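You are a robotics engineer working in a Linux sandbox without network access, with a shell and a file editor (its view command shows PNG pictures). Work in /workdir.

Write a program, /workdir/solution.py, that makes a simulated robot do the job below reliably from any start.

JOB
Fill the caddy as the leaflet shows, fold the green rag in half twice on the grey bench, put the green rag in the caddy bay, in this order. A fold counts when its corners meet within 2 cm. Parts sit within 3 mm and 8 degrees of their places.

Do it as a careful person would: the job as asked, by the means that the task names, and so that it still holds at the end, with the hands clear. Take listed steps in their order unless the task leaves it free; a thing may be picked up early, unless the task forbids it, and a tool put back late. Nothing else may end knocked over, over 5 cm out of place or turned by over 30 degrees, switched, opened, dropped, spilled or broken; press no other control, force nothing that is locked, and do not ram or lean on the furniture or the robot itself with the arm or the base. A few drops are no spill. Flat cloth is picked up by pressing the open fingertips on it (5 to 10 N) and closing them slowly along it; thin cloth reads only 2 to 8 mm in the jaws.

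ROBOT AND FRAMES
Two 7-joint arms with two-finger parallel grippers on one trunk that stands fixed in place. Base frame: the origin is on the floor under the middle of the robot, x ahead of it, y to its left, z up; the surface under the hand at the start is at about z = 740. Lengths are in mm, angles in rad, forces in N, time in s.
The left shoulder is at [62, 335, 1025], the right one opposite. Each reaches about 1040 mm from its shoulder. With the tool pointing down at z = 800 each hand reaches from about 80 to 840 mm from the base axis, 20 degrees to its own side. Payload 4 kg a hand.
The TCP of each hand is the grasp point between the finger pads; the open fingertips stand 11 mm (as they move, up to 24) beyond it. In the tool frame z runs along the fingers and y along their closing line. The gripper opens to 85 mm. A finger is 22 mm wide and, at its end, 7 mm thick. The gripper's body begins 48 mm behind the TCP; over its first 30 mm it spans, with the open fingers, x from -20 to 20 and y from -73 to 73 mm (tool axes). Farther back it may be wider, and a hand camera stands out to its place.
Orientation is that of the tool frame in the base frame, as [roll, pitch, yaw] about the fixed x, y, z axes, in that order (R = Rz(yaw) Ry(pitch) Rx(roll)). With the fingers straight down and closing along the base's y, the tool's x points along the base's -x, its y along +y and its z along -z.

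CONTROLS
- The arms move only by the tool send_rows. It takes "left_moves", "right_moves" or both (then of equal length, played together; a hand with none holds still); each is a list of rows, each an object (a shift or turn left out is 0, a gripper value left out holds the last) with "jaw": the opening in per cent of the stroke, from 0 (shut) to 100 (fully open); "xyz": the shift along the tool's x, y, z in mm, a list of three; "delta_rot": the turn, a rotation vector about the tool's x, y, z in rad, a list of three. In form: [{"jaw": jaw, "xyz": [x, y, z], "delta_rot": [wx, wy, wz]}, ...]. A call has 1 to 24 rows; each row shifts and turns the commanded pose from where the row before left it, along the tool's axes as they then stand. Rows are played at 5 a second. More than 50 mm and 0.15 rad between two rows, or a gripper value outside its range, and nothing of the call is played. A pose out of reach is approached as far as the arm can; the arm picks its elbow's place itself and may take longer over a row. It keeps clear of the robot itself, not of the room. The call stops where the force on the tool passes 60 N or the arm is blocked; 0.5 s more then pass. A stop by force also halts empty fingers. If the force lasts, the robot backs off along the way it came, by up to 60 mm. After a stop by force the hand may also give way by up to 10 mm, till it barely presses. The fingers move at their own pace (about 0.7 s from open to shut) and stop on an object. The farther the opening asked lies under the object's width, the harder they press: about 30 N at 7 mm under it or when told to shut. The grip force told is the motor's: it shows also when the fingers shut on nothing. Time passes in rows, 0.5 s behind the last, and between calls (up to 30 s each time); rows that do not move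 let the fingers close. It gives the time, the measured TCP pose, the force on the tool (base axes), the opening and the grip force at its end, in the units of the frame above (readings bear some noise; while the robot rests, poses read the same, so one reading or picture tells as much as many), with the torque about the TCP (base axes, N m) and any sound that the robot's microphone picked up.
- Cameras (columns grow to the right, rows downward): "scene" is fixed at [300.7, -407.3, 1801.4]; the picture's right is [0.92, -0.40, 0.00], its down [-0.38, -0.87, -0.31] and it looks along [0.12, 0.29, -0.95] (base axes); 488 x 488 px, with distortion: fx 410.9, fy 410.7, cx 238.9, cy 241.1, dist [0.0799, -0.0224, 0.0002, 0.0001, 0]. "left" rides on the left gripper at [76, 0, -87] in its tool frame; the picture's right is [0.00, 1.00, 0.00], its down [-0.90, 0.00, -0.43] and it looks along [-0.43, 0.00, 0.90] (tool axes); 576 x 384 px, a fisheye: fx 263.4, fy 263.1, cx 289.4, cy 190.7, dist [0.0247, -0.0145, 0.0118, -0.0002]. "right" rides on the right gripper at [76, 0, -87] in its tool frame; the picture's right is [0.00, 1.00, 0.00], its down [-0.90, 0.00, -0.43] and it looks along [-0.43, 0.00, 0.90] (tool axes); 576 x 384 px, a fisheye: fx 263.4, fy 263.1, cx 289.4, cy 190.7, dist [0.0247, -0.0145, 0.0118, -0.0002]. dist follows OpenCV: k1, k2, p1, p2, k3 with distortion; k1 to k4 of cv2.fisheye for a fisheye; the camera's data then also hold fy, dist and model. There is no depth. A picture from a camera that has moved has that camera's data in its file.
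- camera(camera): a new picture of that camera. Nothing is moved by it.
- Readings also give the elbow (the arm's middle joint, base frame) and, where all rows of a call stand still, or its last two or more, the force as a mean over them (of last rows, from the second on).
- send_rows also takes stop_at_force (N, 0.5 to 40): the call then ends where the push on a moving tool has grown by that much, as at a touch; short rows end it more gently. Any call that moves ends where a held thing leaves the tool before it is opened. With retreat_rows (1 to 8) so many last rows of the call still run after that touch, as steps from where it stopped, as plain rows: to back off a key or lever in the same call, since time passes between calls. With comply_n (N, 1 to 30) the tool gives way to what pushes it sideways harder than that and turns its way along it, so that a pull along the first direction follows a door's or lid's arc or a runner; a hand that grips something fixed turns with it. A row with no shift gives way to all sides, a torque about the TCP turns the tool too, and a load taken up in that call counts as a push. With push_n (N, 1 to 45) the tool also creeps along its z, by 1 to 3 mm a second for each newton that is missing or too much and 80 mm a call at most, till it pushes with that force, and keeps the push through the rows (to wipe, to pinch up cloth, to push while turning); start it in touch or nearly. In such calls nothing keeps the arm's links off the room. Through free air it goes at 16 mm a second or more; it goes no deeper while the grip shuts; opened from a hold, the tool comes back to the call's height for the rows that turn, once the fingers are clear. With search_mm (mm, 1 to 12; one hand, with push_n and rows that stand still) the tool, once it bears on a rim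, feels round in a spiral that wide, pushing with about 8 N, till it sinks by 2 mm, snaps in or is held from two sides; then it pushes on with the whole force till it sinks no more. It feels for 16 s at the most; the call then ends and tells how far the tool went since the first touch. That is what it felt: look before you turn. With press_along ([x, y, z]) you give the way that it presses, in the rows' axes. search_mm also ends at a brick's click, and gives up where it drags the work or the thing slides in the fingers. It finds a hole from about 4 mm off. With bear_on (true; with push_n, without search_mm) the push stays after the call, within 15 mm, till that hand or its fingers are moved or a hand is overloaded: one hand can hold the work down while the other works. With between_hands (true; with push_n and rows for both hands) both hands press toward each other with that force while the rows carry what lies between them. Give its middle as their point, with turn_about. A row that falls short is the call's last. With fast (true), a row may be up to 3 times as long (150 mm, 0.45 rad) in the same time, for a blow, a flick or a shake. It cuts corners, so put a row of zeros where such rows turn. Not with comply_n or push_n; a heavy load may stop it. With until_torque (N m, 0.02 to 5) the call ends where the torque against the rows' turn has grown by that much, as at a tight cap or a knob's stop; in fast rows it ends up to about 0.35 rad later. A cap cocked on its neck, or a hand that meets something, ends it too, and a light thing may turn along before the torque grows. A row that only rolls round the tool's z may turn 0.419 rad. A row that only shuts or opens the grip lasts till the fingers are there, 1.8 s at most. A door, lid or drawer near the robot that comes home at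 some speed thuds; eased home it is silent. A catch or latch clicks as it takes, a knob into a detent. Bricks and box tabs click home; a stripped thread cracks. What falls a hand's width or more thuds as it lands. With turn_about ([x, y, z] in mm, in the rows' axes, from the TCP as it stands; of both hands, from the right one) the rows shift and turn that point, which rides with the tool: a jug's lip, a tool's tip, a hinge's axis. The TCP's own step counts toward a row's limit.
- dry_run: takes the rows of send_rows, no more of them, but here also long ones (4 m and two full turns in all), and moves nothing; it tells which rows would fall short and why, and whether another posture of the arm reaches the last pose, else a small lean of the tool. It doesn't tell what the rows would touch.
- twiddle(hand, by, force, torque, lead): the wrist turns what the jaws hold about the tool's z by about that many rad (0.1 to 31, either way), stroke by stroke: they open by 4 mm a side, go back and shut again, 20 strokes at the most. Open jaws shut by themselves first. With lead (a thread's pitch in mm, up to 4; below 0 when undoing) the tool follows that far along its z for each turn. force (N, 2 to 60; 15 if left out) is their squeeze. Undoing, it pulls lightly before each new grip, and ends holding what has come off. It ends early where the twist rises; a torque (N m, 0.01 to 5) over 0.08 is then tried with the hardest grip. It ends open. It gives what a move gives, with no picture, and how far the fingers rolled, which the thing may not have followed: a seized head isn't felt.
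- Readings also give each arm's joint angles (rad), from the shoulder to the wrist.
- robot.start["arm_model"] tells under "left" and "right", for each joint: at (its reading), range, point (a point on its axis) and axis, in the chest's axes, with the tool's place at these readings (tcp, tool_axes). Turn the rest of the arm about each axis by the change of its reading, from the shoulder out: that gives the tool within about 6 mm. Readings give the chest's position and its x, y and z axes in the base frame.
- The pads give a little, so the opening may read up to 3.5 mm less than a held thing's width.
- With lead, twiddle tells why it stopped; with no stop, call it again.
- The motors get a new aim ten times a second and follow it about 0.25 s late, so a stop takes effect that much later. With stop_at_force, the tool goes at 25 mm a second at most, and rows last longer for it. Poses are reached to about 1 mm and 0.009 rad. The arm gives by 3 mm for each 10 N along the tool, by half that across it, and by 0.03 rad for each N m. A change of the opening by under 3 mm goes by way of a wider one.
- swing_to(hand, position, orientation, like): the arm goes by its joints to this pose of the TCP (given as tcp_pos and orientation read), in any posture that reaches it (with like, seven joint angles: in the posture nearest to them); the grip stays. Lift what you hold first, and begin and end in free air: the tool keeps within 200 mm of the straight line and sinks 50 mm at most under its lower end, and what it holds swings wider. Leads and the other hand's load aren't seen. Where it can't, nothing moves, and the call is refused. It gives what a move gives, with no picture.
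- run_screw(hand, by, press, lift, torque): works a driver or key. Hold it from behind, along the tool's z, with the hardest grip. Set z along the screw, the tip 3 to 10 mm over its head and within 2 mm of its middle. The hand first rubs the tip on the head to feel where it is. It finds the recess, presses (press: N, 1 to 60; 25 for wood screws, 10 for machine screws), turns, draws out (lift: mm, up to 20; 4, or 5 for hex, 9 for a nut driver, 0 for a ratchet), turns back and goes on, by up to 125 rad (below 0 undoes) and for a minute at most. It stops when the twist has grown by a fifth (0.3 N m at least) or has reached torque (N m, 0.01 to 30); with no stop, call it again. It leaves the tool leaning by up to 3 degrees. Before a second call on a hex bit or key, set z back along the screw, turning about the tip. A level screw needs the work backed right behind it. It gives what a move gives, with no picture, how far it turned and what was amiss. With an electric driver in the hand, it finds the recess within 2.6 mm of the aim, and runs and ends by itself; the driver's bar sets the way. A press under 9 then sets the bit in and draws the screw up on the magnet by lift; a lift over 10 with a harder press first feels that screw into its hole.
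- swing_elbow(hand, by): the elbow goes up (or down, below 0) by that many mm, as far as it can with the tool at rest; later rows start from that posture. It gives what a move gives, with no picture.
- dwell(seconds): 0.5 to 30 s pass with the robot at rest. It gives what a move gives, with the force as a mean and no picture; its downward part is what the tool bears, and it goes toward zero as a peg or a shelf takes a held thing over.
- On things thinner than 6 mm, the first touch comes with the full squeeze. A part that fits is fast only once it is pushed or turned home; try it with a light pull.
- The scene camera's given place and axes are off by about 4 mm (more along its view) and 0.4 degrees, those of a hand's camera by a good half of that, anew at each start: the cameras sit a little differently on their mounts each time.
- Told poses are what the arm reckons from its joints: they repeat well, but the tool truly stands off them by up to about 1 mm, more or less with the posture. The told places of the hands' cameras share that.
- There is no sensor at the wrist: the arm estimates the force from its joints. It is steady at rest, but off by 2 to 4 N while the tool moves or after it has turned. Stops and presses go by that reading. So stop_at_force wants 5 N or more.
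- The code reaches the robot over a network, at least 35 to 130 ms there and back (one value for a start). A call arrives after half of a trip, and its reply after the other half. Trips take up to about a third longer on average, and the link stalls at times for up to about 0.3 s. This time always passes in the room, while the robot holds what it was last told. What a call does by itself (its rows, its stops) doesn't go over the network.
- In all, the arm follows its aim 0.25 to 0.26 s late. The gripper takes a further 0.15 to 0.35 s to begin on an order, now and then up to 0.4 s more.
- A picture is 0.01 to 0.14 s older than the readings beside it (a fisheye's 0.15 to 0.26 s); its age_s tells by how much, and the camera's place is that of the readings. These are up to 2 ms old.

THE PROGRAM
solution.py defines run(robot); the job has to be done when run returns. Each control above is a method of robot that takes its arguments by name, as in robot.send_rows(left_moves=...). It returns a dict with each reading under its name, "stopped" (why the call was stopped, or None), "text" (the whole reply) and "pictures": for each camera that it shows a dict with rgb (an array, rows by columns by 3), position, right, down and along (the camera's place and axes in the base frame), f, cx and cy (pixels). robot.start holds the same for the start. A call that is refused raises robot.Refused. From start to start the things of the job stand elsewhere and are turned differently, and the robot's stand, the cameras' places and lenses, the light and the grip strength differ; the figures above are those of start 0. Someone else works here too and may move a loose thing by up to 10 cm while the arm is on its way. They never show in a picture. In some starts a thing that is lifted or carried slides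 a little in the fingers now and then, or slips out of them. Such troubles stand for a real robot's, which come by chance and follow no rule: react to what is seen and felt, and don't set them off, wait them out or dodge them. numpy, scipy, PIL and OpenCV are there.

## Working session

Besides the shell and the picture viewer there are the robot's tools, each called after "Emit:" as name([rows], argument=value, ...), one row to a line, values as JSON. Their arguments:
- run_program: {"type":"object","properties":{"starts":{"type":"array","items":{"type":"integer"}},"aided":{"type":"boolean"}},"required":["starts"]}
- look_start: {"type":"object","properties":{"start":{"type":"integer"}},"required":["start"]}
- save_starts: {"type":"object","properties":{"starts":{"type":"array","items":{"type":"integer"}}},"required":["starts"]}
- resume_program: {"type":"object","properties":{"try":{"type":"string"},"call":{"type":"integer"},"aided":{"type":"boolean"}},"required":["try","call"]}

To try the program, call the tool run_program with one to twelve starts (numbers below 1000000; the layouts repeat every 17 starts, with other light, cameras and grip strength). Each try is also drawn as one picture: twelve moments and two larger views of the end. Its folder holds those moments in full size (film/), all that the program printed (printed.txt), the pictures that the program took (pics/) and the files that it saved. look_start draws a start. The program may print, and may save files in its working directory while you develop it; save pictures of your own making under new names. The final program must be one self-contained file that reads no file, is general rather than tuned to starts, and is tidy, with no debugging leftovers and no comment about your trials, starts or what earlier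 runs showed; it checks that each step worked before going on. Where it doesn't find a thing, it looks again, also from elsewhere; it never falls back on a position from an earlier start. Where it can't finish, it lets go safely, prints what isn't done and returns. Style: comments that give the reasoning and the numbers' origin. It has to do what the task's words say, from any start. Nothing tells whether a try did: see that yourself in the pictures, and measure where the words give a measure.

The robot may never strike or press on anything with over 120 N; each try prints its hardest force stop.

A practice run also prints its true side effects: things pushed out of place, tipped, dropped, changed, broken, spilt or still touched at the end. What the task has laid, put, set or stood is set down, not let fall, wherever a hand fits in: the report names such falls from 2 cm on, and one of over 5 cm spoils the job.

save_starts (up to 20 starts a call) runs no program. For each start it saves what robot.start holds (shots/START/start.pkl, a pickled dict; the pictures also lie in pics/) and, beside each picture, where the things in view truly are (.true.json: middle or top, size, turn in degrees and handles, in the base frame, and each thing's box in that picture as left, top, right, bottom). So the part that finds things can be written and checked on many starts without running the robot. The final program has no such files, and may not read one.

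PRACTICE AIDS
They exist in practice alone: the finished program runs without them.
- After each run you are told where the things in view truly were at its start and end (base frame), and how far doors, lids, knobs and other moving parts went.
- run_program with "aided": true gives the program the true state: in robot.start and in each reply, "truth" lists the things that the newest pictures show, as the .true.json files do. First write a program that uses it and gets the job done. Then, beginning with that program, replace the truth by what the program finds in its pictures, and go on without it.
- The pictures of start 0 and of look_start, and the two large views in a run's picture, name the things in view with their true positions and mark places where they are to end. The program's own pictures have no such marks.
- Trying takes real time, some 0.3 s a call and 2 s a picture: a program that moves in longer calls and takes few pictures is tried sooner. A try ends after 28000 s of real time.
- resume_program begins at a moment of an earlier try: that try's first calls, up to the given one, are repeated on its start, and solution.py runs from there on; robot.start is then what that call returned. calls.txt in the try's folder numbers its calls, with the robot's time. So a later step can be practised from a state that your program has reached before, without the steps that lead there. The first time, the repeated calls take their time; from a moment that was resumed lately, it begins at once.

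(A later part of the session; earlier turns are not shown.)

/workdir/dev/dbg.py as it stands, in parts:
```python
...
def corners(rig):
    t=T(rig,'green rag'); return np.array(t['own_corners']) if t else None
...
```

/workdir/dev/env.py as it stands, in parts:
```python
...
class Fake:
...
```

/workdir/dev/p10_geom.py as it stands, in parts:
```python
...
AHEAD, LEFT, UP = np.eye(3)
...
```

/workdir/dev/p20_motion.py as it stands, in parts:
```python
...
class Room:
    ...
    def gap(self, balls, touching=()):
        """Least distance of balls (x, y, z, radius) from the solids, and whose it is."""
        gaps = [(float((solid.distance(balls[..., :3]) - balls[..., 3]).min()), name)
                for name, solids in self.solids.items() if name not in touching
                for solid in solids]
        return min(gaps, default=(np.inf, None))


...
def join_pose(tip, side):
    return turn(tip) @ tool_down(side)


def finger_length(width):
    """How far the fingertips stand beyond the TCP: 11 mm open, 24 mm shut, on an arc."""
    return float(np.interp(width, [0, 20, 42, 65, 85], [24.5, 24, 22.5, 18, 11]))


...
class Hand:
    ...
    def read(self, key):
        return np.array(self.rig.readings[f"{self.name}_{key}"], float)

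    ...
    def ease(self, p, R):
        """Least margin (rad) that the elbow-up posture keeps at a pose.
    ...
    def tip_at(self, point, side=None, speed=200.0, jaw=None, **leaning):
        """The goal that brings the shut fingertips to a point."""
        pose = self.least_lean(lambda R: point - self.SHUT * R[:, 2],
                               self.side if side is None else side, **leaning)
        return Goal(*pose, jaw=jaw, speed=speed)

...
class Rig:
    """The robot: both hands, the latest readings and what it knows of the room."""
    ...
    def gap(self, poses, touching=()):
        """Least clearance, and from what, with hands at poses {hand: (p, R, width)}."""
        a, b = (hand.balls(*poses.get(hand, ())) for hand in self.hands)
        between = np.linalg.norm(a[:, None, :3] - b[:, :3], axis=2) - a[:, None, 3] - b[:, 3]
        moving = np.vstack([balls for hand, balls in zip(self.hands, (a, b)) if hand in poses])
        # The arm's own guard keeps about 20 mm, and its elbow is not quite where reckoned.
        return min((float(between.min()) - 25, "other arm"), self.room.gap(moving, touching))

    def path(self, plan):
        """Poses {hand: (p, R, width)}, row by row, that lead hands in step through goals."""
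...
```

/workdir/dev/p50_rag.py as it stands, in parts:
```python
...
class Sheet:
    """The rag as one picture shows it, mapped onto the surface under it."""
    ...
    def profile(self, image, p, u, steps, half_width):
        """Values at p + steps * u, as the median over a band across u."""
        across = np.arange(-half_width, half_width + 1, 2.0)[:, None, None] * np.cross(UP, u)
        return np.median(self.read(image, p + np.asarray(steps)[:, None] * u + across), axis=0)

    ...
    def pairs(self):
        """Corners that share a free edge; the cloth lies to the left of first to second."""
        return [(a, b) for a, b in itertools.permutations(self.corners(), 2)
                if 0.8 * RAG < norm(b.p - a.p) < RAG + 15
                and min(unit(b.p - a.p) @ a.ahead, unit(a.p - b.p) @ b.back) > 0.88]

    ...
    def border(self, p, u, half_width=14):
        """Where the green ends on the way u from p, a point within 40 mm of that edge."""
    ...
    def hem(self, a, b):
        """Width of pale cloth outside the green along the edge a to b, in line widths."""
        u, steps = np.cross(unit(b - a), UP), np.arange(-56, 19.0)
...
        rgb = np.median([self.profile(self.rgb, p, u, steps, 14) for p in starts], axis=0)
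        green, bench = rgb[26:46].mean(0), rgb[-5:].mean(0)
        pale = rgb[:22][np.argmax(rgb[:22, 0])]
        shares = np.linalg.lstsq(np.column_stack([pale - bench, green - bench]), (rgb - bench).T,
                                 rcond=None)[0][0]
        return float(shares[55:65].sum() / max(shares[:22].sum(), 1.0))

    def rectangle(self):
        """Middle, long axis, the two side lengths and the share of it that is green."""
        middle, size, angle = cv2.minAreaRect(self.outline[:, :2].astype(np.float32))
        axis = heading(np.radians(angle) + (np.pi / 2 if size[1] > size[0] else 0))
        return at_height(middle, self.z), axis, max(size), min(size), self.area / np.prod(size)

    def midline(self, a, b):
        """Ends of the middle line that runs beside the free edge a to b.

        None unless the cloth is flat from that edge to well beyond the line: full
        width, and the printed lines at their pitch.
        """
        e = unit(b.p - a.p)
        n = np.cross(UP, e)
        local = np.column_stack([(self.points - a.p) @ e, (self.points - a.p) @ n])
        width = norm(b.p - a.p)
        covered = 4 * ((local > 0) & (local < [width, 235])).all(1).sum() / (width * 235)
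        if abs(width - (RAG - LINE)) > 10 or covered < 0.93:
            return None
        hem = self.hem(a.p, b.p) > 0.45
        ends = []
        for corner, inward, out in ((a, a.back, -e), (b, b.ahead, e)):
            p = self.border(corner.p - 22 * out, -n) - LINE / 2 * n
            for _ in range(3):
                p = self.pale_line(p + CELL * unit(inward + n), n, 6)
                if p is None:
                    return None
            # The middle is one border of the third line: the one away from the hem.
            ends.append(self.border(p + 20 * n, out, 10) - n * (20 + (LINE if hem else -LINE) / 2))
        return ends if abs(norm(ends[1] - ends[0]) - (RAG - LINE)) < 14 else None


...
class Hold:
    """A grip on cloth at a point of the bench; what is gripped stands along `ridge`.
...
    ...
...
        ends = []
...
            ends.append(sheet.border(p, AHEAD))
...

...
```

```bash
                row["xyz"] = (self.R.T @ -self.scoop * self.width / 2 / count).tolist()
        return rows


class RagWork:
    """Spreads the rag, folds it twice and lays it in the bay.

    A fold is made by pinching the flat cloth on its middle line and lifting it:
    the halves hang side by side, and are laid down trailing. So the pleat of the
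    pinch becomes the crease, and the corners are never touched.
    """

    PLEAT = 24.0  # half of a pinch's opening stands between the pads
    ONE_LAYER, TWO_LAYERS = 1.4, 3.9  # least jaw readings: the cloth squeezes to 1.1 mm

    def __init__(self, rig, site):
        self.rig, self.site = rig, site
        self.left, self.right = rig.hands
        # The free part of the bench, left of the caddy and not too near the left shoulder.
        self.near = max(site.front + 45, 345)
        self.low, self.high = site.caddy_left(), site.left
        self.mid = min(self.low + 235, (self.low + self.high) / 2 + 5)

    # -- moves

    def park(self):
        right = self.right
        if right.tip[2] < 950:
            right.go(right.tip_at(at_height(right.tip, 960)))
        right.go(right.tip_at(np.array([self.near + 60, self.low - 190, 1040]), 0.6))

    def see(self, hand, target, distance, side=0.0):
        hand.go(hand.aim(at_height(target, BENCH), distance, side))
        return Sheet(hand.look())

    def survey(self):
        return self.see(self.left, [self.near + 140, self.mid], 490)

    def take(self, *holds, push=7, count=10):
        """Close on the cloth and lift it a little; gives what the jaws then read."""
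        rig, plan = self.rig, {}
        for hold in holds:
            hand = hold.hand
            plan[hand] = [hand.tip_at(at_height(hand.tip, max(hand.tip[2], 870)), jaw=hold.width),
                          hand.tip_at(hold.p + 130 * UP, hold.side),
                          hand.tip_at(hold.p + 30 * UP, hold.side, along=hold.side),
                          Goal(hold.tcp, hold.R, speed=60)]
        rig.go(plan, touching=["bench"])
        rig.send({h.hand: [{"jaw": 100 * h.width / Hand.STROKE}] * 3 for h in holds}, push_n=push)
        rig.send({h.hand: h.closing(count) for h in holds}, push_n=push)
        rig.go({h.hand: [h.hand.tip_at(h.hand.tip + 15 * UP, speed=70, along=h.side)]
                for h in holds}, touching=["bench"])
        rig.send({h.hand: [{"jaw": 0}] for h in holds})
        return [hold.hand.width for hold in holds]

    def let_go(self, *hands, sweep=None):
        """Open and rise; a sweep first tips the standing crease over."""
        self.rig.send({hand: [{"jaw": 30 if sweep is not None else 55}] for hand in hands})
        plan = {}
        for hand in hands:
            p = hand.tip + (0 if sweep is None else 40 * sweep)
            plan[hand] = [hand.tip_at(p + 2 * UP, speed=80), hand.tip_at(at_height(p, 880))]
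        self.rig.go(plan, touching=["bench"])

    def abreast(self, span, *places):
        """Both hands, `span` apart across the robot, through (x, height, speed)."""
        self.rig.go({hand: [hand.tip_at(np.array([x, self.mid + way * span / 2, BENCH + z]),
                                        np.pi / 2, speed) for x, z, speed in places]
                     for hand, way in ((self.left, 1), (self.right, -1))}, touching=["bench"])

    def lay_out(self, hang, start):
        """Lift what both hands hold, draw it taut and lay it down trailing.

        The hands go forward a little faster than down, so that the lower edge
        is drawn back flat as it lands.
        """
        rig, left, right = self.rig, self.left, self.right
        span = max(norm(left.tip - right.tip) - 12, 170)
        rig.go({hand: [hand.tip_at(at_height(hand.tip, BENCH + 130), speed=120)]
                for hand in rig.hands}, touching=["bench"])
        self.abreast(span, (start, hang + 55, 180))
        pull = [{"xyz": (left.R.T @ LEFT * 10).tolist()}] * int((390 - span) / 10 + 1)
        taut = rig.send({left: pull}, stop_at_force=6)
        span = norm(left.tip - right.tip) - 7
        self.abreast(span, (start - 15, hang + 40, 150))
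        rig.wait(1.0)
        self.abreast(span, (start - 5, hang + 15, 120), (start + hang + 30, 13, 120))
        return bool(taut) and min(left.width, right.width) > 0.6

    def fits(self, *holds):
        return self.rig.gap({hold.hand: hold.pose for hold in holds}, ["bench"])[0] > 4

    # -- spreading

    def draw_out(self, sheet, way):
        """Take one end of the heap and lay it out: the tail's tip is then a corner."""
        left, right = self.left, self.right
        p, inward = sheet.end(way)
        if self.take(Hold(left, p + 32 * inward, inward))[0] < self.ONE_LAYER:
            raise Trouble("the left hand missed the rag")
        way = heading(1.35)
        start = np.array([self.near + 70, min(self.low + 100, self.high - 260), BENCH])
        left.go(left.tip_at(left.tip + 25 * UP + 50 * LEFT, speed=80),  # first clear of the caddy
                left.tip_at(start + 90 * way + 240 * UP),
                left.tip_at(start + 420 * UP, np.pi / 2), touching=["bench"])
        self.rig.wait(0.8)
        left.go(left.tip_at(start + 5 * way + 385 * UP), left.tip_at(start + 370 * way + 50 * UP, speed=150))
        sheet = self.see(right, start + 85 * way, 370, np.pi / 2)
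        p, inward = sheet.end(-way)
        hold = Hold(right, p + 36 * inward, unit(inward + 0.5 * heading(right.bearing(p))))
        if self.take(hold)[0] < self.ONE_LAYER:
            raise Trouble("the right hand missed the rag")

    def second_corner(self, sheet):
        """A left-hand hold on a corner next to the one that the right hand has."""
        held, options = at_height(self.right.tip, sheet.z), []
        for corner in sheet.corners():
            e, n = sorted((corner.ahead, corner.back), key=lambda v: v @ (corner.p - held))
            if norm(corner.p - held) > 170:
                score = unit(held - corner.p) @ e - abs(norm(corner.p - held) - 265) / 200
                options += [(1 + score, corner.p + 20 * e + 33 * n, -e),
                            (score, corner.p + 27 * (e + n), unit(e + n))]
        p, inward = sheet.end(-AHEAD)
        options.append((-9, p + 38 * inward, inward))
        for _, p, ridge in sorted(options, key=lambda option: -option[0]):
            with contextlib.suppress(Trouble):
                hold = Hold(self.left, p, ridge)
                if not hold.reversed and self.fits(hold):
                    return hold
        raise Trouble("no second corner can be taken")

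    def across(self, a, b, **kind):
        """Holds for both hands at two points, with the ridge on their line, or None."""
        a, b = sorted((a, b), key=lambda p: -p[1])
        with contextlib.suppress(Trouble):
            holds = Hold(self.left, a, a - b, **kind), Hold(self.right, b, a - b, **kind)
            if unit(a - b)[1] > 0.6 and self.fits(*holds):
                return holds
        return None

    def spread(self):
        """Work the rag flat; gives the ends of its middle line."""
        left, right = self.left, self.right
        holding = relaid = 0
        for attempt in range(24):
            try:
                sheet = self.survey()
                pairs = sorted(sheet.pairs(), key=lambda pair: (pair[0].p + pair[1].p)[0])
                if holding and (pairs or holding > 3):
                    self.let_go(right)
                    self.park()
                    holding = 0
                    continue
                for pair in pairs:
                    ends = sheet.midline(*pair)
                    if ends and self.across(*ends):
                        return ends
                edges = [self.across(a.p + 18 * a.ahead + 31 * a.back, b.p + 18 * b.back + 31 * b.ahead)
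                         for a, b in pairs]
                edges = [holds for holds in edges if holds]
                if edges and relaid < 3:
                    relaid += 1
                    if min(self.take(*edges[0])) < self.ONE_LAYER:
                        raise Trouble("a corner was missed")
                    self.lay_out(RAG - 33 - self.PLEAT, self.near)
                    self.let_go(left, right)
                    self.park()
                    continue
                if not holding:
                    relaid = 0
                    self.draw_out(sheet, heading(0.3 + 0.5 * (attempt % 3)))
                elif self.take(self.second_corner(sheet))[0] < self.ONE_LAYER:
                    self.let_go(left)
                    holding += 1
                    continue
                if not self.lay_out(260, self.near):
                    raise Trouble("the rag slipped")
                self.let_go(left)
                holding += 1
            except Trouble as trouble:
                self.recover(trouble)
                holding = 0
        raise Trouble("the rag could not be spread")

    def recover(self, trouble):
        """Set down whatever the hands hold, on the free part of the bench."""
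        print("rag:", trouble)
        high = [hand for hand in self.rig.hands if 0.5 < hand.width < 12 and hand.tip[2] > BENCH + 60]
        with contextlib.suppress(Trouble):
            if len(high) == 2:
                self.abreast(max(norm(self.left.tip - self.right.tip) - 10, 170), (self.near + 230, 20, 150))
            elif high:
                hand = high[0]
                over = np.array([self.near + 150, np.clip(hand.tip[1], self.low + 150, self.high - 60), BENCH])
                hand.go(hand.tip_at(at_height(over, hand.tip[2])), hand.tip_at(over + 40 * UP, speed=150))
        for hand in self.rig.hands:
            hand.grip(55)
            if hand.tip[2] < 870:
                hand.go(hand.tip_at(at_height(hand.tip, 880)), touching=["bench"])
        self.park()

    # -- folding

    def fold_once(self, ends):
        a, b = ends
        e = unit(b - a)
        # The half that lands first goes round the outside of the bend and comes
        # out some mm short, so it is given that much more.
        shift = np.cross(UP, e) * np.sign(np.cross(UP, e)[0]) * -FIRST_SHIFT
        holds = self.across(a + 20 * e + shift, b - 20 * e + shift)
        if not holds or min(self.take(*holds)) < self.ONE_LAYER:
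            raise Trouble("the middle line was missed")
        self.lay_half(RAG / 2 - self.PLEAT)

    def lay_half(self, hang):
        if not self.lay_out(hang, self.near + 30):
            raise Trouble("the rag slipped")
        self.let_go(self.left, self.right, sweep=AHEAD)
        self.park()

    def half(self):
        """The once-folded rag: sheet, middle, and the way along the crease."""
        sheet = self.see(self.left, [self.near + 135, self.mid], 330)
        middle, axis, long, short, filled = sheet.rectangle()
        if not (RAG - 20 < long < RAG + 10 and RAG / 2 - 16 < short < RAG / 2 + 11 and filled > 0.9):
            raise Trouble(f"the first fold came out {long:.0f} by {short:.0f} mm")
        return sheet, middle, axis * np.sign(axis[1])

    def lay_trailing(self, start, way, hang, side, roll=0.0, drag=60):
        """Lay what hangs from the left hand down along a way; its lower edge lands at start."""
        left = self.left

        def goal(forward, height, tipped, speed=110):
            lean = tipped * np.sign(np.cross(way, heading(side))[2])
            return left.tip_at(start + forward * way + height * UP, side, speed, along=side, roll=lean)

        left.go(goal(-15, hang + 35, 0, 180))
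        self.rig.wait(1.0)
        left.go(goal(-8, hang + 10, 0), goal(drag / 2, hang - 12, roll / 4),
                goal(drag + hang - 5, 14, roll), touching=["bench"])

    def fold_again(self):
        """Fold the half across; the pinch has to take both of its layers."""
        left = self.left
        for _ in range(8):
            sheet, middle, e = self.half()
            n = np.cross(e, UP)
            edges = [sheet.border(middle + way * RAG / 2 * e - 20 * n, way * e, 40) for way in (1, -1)]
            hems = [sheet.hem(p - way * 45 * n, p + way * 45 * n) for p, way in zip(edges, (-1, 1))]
            p = np.mean(edges, axis=0) + 20 * n + e * LINE / 2 * np.sign(hems[0] - hems[1])
            hold = Hold(left, p - SECOND_SHIFT * e + SECOND_IN * n, n, width=SECOND_W)
            if self.take(hold, push=SECOND_PUSH, count=SECOND_N)[0] > self.TWO_LAYERS:
                hang = (RAG - hold.width) / 2 + 6
                left.go(left.tip_at(at_height(left.tip, BENCH + hang + 35), speed=100), touching=["bench"])
                if left.width > self.TWO_LAYERS - 0.5:
                    self.lay_trailing(np.array([p[0], self.mid - 130, BENCH]), LEFT, hang, 0.0, SECOND_ROLL)
                    self.let_go(left, sweep=LEFT)
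                    return
                raise Trouble("the lower layer slipped out")
            self.let_go(left)
            self.relay_half()
        raise Trouble("the pinch took the upper layer alone")

    def relay_half(self):
        """Hang the half from its crease again, which takes out a pleat across it."""
        sheet = self.see(self.left, [self.near + 135, self.mid], 330)
        ends = []
        for way in (1, -1):
            p = sheet.end(unit(AHEAD + way * LEFT))[0] - 26 * way * LEFT
            ends.append(sheet.border(p, AHEAD, 8))
        n = np.cross(unit(ends[0] - ends[1]), UP)
        holds = self.across(*(p - 6 * n for p in ends), width=48.0, scoop=n, thickness=4.0)
        if not holds or min(self.take(*holds, push=5, count=12)) < self.ONE_LAYER:
            raise Trouble("the crease was missed")
        self.lay_half(RAG / 2 - 28)

    def quarter(self):
        sheet = self.see(self.left, [self.near + 135, self.mid], 300)
        middle, axis, long, short, filled = sheet.rectangle()
        if not (short > RAG / 2 - 20 and long < RAG / 2 + 14 and filled > 0.88):
            raise Trouble(f"the second fold came out {long:.0f} by {short:.0f} mm")
        return sheet, middle, axis
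E
sed -i 's/^import itertools/import contextlib\nimport itertools/' dev/p10_geom.py
cat > dev/dbg.py <<'E'


# ---- development hooks (not part of the final program)
import time as _time, pickle as _pickle, json as _json, traceback as _tb
_T0=_time.time()
np.set_printoptions(precision=1,suppress=True,linewidth=200)
_N=[0]; _K=[0]; _TRUTH={}
_oldcall=Rig.call
_LOG=open('log.jsonl','w'); _OUT=open('out.txt','w'); _print=print
def print(*a,**k): _print(*a,file=_OUT,flush=True)
def _call(self,control,**a):
    _N[0]+=1
    rep=_oldcall(self,control,**a)
    for t in rep.get('truth') or []: _TRUTH[t['name']]=t
    if rep.get('stopped') and 'as was asked' not in rep['stopped']: print(f'  !{_N[0]} STOP',rep['stopped'][:160])
    if control=='send_rows':
        extra=[k+': '+str(v) for k,v in rep.items() if not k.startswith(('left_','right_','chest','truth','pictures','text','stopped','clock')) and 'joints allow' not in k and not k.startswith(('stop','hardest'))]
        if extra: print(f'  !{_N[0]}',[e.replace('approached as far as the arm can','').replace('(1 is at the shoulder)','')[:200] for e in extra])
    rec={k:v for k,v in rep.items() if k not in('pictures','text')}
    rec['n']=_N[0]; rec['control']=control; rec['real']=round(_time.time()-_T0,1)
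    rec['args']={k:v for k,v in a.items() if not k.endswith('_moves')}
    if control=='camera':
        _K[0]+=1; _pickle.dump((rep['pictures'][a['camera']],rep.get('truth'),{k:v for k,v in rep.items() if k.startswith(('left_','right_'))}),open(f"v{_K[0]:03d}_{_N[0]}{a['camera'][0]}.pkl",'wb'))
    _LOG.write(_json.dumps(rec,default=str)+'\n'); _LOG.flush()
    return rep
Rig.call=_call
def T(rig,name):
    for t in rig.readings.get('truth') or []: _TRUTH[t['name']]=t
    return _TRUTH.get(name)
def note(rig,*a): print(f"[{_N[0]} v{_K[0]} t={rig.readings['clock']:.0f}]",*a)
def corners(rig):
    t=T(rig,'green rag'); return np.array(t['own_corners']) if t else None
def spread4(rig):
    c=corners(rig); d=np.linalg.norm(c[:,None,:2]-c[None,:,:2],axis=2); o=np.argsort(c[:,2]); r=(c-c.mean(0)).round().astype(int)
    return f"max {d.max():.0f} x {r[:,0].tolist()} y {r[:,1].tolist()} z {(c[:,2]-740).astype(int).tolist()}"
def hook(cls,name,after=None,before=None):
    old=getattr(cls,name)
    def new(self,*a,**k):
        if before: before(self,*a,**k)
        r=old(self,*a,**k)
        if after: after(self,r,*a,**k)
        return r
    setattr(cls,name,new)
E
cat > dev/dbg_rag.py <<'E'
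def _take(s,r,*holds,**k):
    c=corners(s.rig); out=[]
    for h,w in zip(holds,r):
        d=np.linalg.norm(c-h.hand.tip,axis=1); out.append(f"{h.hand.name[0].upper()} w{w} c{d.argmin()}@{d.min():.0f} l{np.arccos(-h.R[2,2]):.2f}")
    note(s.rig,'take',*out)
hook(RagWork,'take',_take)
hook(RagWork,'lay_out',lambda s,r,hang,start: note(s.rig,f'laid {hang:.0f} {r} span {norm(s.left.tip-s.right.tip):.0f} open {T(s.rig,"green rag")["lies_open"]}',s.left.width,s.right.width))
hook(RagWork,'draw_out',before=lambda s,*a: note(s.rig,'draw_out'))
def _half(s,r):
    c=corners(s.rig); o=np.argsort(c[:,1]); out=[]
    top=s.__dict__.get('_near')
    for i,j in (o[:2],o[2:]):
        if top is not None and j in top: i,j=j,i
        out.append((c[i]-c[j])[:2].astype(int).tolist())
    note(s.rig,'HALF top-bottom',out)
hook(RagWork,'half',_half)
def _once(s,ends):
    c=corners(s.rig); o=np.argsort(c[:,0])[:2]; s._near=list(o); e=unit(ends[1]-ends[0]); n=np.cross(UP,e); n*=np.sign(n[0])
    note(s.rig,'FOLD1 line at',sorted(round(float((ends[np.argmin([norm(p-c[i]) for p in ends])]-c[i])@n),1) for i in o))
hook(RagWork,'fold_once',before=_once)
hook(RagWork,'lay_trailing',lambda s,r,*a,**k: note(s.rig,'trailed',s.left.width,spread4(s.rig)),lambda s,*a,**k: note(s.rig,'hanging',s.left.width,spread4(s.rig)))
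hook(RagWork,'quarter',lambda s,r: note(s.rig,'QUARTER',np.round(r[0].rectangle()[2:],2),spread4(s.rig)))
E
cat > dev/t_rag.py <<'E'
_rng=np.random.default_rng()
FIRST_SHIFT=float(_rng.choice([2,4])); SECOND_SHIFT=float(_rng.choice([2,4])); SECOND_IN=float(_rng.choice([0,12])); SECOND_W=float(_rng.choice([48,60])); SECOND_PUSH=9; SECOND_N=20; SECOND_ROLL=0.7
class Site:
    def __init__(s,rig):
        c=T(rig,'paint caddy'); b=None
        b=T(rig,'grey bench')
        if b is None:
            rig.left.look(); rig.right.look(); b=T(rig,'grey bench')
        top=b['top'] if b else [725,-120]
        s.front,s.left=top[0]-415,top[1]+620; s.c=c; a=np.radians(c['yaw']); o=at_height(c['centre'],740)
        rm=rig.room.solids; rm['bench']=[Box([top[0],top[1],700],[830,1240,40])]; rm['caddy']=[Box(o,[330,210,34],a)]
        P=lambda x,y:o+heading(a)*x+heading(a+np.pi/2)*y
        rm['bottles']=[Rod(P(-138,y),UP,84,13) for y in(-66,0,66)]; rm['brush']=[Rod(P(-57,-6),UP,147,5)]
        l=T(rig,'paint caddy leaflet')
        if l: rm['leaflet']=[Box(at_height(l['centre'],740),l['size'],np.radians(l['yaw']))]
    def caddy_left(s):
        a=np.radians(s.c['yaw']); return s.c['centre'][1]+165*abs(np.sin(a))+105*abs(np.cos(a))
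def prep(rig):
    for h,y in ((rig.left,300),(rig.right,-300)):
        h.go(h.tip_at(np.array([450,y,1060.]),0.0))
        q=h.posture(h.p,h.R)
        if np.abs(q-h.q).max()>0.8: note(rig,'swing',h.q); rig.call('swing_to',hand=h.name,position=h.p.tolist(),orientation=h.read('orientation').tolist(),like=q.tolist())
def run(robot):
    rig=Rig(robot)
    try:
        prep(rig); rig.left.look(); site=Site(rig); w=RagWork(rig,site)
        note(rig,'zone',w.near,w.low,w.high,'VAR',FIRST_SHIFT,SECOND_SHIFT,SECOND_IN,SECOND_W)
        w.park()
        old=w.survey
        def survey():
            if rig.readings['clock']>420: raise KeyboardInterrupt
            return old()
        w.survey=survey
        w.fold_once(w.spread()); w.fold_again(); w.quarter()
    except Trouble as e: note(rig,'TROUBLE',e)
    except KeyboardInterrupt: note(rig,'TIME')
    except Exception: print(_tb.format_exc()[-900:])
E
dev/mk.sh p10_geom.py p20_motion.py p50_rag.py dbg.py dbg_rag.py t_rag.py
cat > dev/env.py <<'E'
import sys; sys.path.insert(0,'/workdir/dev')
from util import *
import contextlib, time
for _f in sorted(glob.glob('/workdir/dev/p[2-9]0_*.py')): exec(compile(open(_f).read(),_f,'exec'))
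np.set_printoptions(precision=1,suppress=True,linewidth=220)
def load(f):
    x=pickle.load(open(f,'rb')); return View(x[0]),{t['name']:t for t in x[1] or []}
class Fake:
    class Refused(Exception): pass
    def __init__(s,k=0): s.start=start(k)
E
python3 - <<'E'
import sys; sys.path.insert(0,'dev')
from env import *
for f in ['016_start15/v1','016_start15/v2','014_start9/v10','014_start15/v04','014_start15/v03']:
    v,t=load(f'runs/{f}.pkl'); t0=time.time(); s=Sheet(v)
    print(f,t['green rag']['own_corners'],[c.p[:2] for c in s.corners()],np.round(s.rectangle()[2:],2))
    for a,b in s.pairs(): print('  ',a.p,b.p,round(s.hem(a.p,b.p),2),s.midline(a,b))
    print(time.time()-t0)
rig=Rig(Fake()); L,R=rig.hands
exec(open('dev/old/p20_motion.py').read().replace('class Hand','class Hand0').replace('class Rig','class Rig0').replace('class Goal','class Goal0'))
h0=Hand0(rig,'right'); rng=np.random.default_rng(0); e=[]
for i in range(300):
    p=np.array([rng.uniform(250,750),rng.uniform(-700,300),rng.uniform(760,1150)]); Rr=join_pose(np.array([*rng.normal(0,.3,2),0]),rng.uniform(-3,3)); e.append((h0.ease(p,Rr),R.ease(p,Rr)))
e=np.array(e); print(np.sort(np.abs(e[:,0]-e[:,1]))[-5:])
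t0=time.time(); print(rig.gap({L:(L.p,L.R,40)}),time.time()-t0)
h=Hold(L,[500,200,0],AHEAD,scoop=LEFT,thickness=8); print(h.tcp,h.R[:,2]*100,[(h.tcp+h.R@[0,s*24,22]) for s in(1,-1)])
h=Hold(R,[500,300,0],LEFT); print(h.tcp,h.R[:,2]*100,[(h.tcp+h.R@[s*11,0,finger_length(48)]) for s in(1,-1)])
print(L.tip_at(np.array([500,200,760.]),0.0,along=0.0,roll=0.7*np.sign(np.cross(LEFT,AHEAD)[2])).R[:,2])
E
```

```text
016_start15/v1 [[639.0, 75.0, 747.0], [418.0, 83.0, 746.0], [428.0, 379.0, 741.0], [642.0, 345.0, 759.0]] [array([416.7,  87.1]), array([426.6, 378.6])] [290.7 257.2   1. ]Traceback (most recent call last):
  File "<stdin>", line 6, in <module>
  File "/workdir/dev/p50_rag.py", line 128, in hem
    starts = [self.border(p, u, 2) for p in np.linspace(a, b, 40)[4:-4]]
              ~~~~~~~~~~~^^^^^^^^^
  File "/workdir/dev/p50_rag.py", line 122, in border
    raise Trouble("the rag's edge is not where its outline is")
env.Trouble: the rag's edge is not where its outline is
```

```bash
cd /workdir; python3 - <<'E'
s=open('dev/p50_rag.py').read()
s=s.replace("starts = [self.border(p, u, 2) for p in np.linspace(a, b, 40)[4:-4]]","starts = [self.border(p, u) for p in np.linspace(a, b, 14)[2:-2]]").replace("self.profile(self.rgb, p, u, steps, 2) for p in starts","self.profile(self.rgb, p, u, steps, 14) for p in starts")
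s=s.replace("self.border(p + 20 * n, out, 8)","self.border(p + 20 * n, out, 10)").replace("sheet.border(p, AHEAD, 8)","sheet.border(p, AHEAD)")
open('dev/p50_rag.py','w').write(s)
E
dev/mk.sh p10_geom.py p20_motion.py p50_rag.py dbg.py dbg_rag.py t_rag.py
python3 - <<'E'
import sys; sys.path.insert(0,'dev')
from env import *
for f in ['016_start15/v1','016_start15/v2','014_start9/v10','014_start15/v04','014_start15/v03']:
    v,t=load(f'runs/{f}.pkl'); t0=time.time(); s=Sheet(v)
    print(f,t['green rag']['own_corners'],[c.p[:2] for c in s.corners()],np.round(s.rectangle()[2:],2))
    for a,b in s.pairs(): print('  ',a.p,b.p,round(s.hem(a.p,b.p),2),s.midline(a,b))
    print(time.time()-t0)
rig=Rig(Fake()); L,R=rig.hands
t0=time.time(); print(rig.gap({L:(L.p,L.R,40)}),time.time()-t0)
h=Hold(L,[500,200,0],AHEAD,scoop=LEFT,thickness=8); print(h.tcp,h.R[:,2]*100,[(h.tcp+h.R@[0,s*24,22]) for s in(1,-1)])
h=Hold(R,[500,300,0],LEFT); print(h.tcp,h.R[:,2]*100,[(h.tcp+h.R@[s*11,0,finger_length(48)]) for s in(1,-1)])
print(L.tip_at(np.array([500,200,760.]),0.0,along=0.0,roll=0.7*np.sign(np.cross(LEFT,AHEAD)[2])).R[:,2])
exec(open('dev/old/p20_motion.py').read().replace('class Hand','class Hand0').replace('class Rig','class Rig0').replace('class Goal','class Goal0'))
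h0=Hand0(rig,'right'); rng=np.random.default_rng(0); e=[]
for i in range(300):
    p=np.array([rng.uniform(250,750),rng.uniform(-700,300),rng.uniform(760,1150)]); Rr=join_pose(np.array([*rng.normal(0,.3,2),0]),rng.uniform(-3,3)); e.append((h0.ease(p,Rr),R.ease(p,Rr)))
e=np.array(e); print(100*np.sort(np.abs(e[:,0]-e[:,1]))[-5:])
E
```

```text
016_start15/v1 [[639.0, 75.0, 747.0], [418.0, 83.0, 746.0], [428.0, 379.0, 741.0], [642.0, 345.0, 759.0]] [array([416.7,  87.1]), array([426.6, 378.6])] [290.7 257.2   1. ]
   [426.6 378.6 742. ] [416.7  87.1 742. ] 0.06 [array([573.3, 371. , 742. ]), array([565.6,  86.9, 742. ])]
0.41138219833374023
016_start15/v2 [[464.0, 64.0, 741.0], [460.0, 66.0, 749.0], [459.0, 361.0, 741.0], [467.0, 356.0, 741.0]] [array([456.4,  68.4]), array([602.7,  67.2]), array([601.6, 362.6]), array([457.2, 362.5])] [294.4 145.7   1. ]
   [602.7  67.2 742. ] [601.6 362.6 742. ] 0.41 None
   [457.2 362.5 742. ] [456.4  68.4 742. ] -0.35 None
0.19381284713745117
014_start9/v10 [[471.0, 107.0, 741.0], [619.0, 180.0, 743.0], [602.0, 317.0, 748.0], [453.0, 374.0, 741.0]] [array([474.3, 109.8]), array([456.2, 372.7])] [280.9 207.4   0.9]
   [456.2 372.7 742. ] [474.3 109.8 742. ] 0.82 None
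0.22876787185668945
014_start15/v04 [[502.0, 62.0, 741.0], [674.0, 120.0, 761.0], [674.0, 324.0, 743.0], [521.0, 353.0, 750.0]] [array([506.3,  69. ]), array([526.3, 352.9])] [282.2 215.5   0.9]
   [526.3 352.9 742. ] [506.3  69.  742. ] 0.76 None
0.2291545867919922
014_start15/v03 [[691.0, 171.0, 743.0], [706.0, 50.0, 741.0], [539.0, 273.0, 741.0], [674.0, 351.0, 743.0]] [array([539.5, 273.1])] [273.7 221.6   0.5]
0.21279454231262207
(279.11019145266096, 'other arm') 0.001222848892211914
[500.  203.5 769. ] [  0.  -16.6 -98.6] [array([500. , 176.2, 751.3]), array([500. , 223.6, 743.4])]
[500.  304.9 767.5] [  0.   26.7 -96.4] [array([500. , 321.2, 749.9]), array([500., 300., 744.])]
[ 0.  -0.6 -0.8]
[0. 0. 0. 0. 0.]
```

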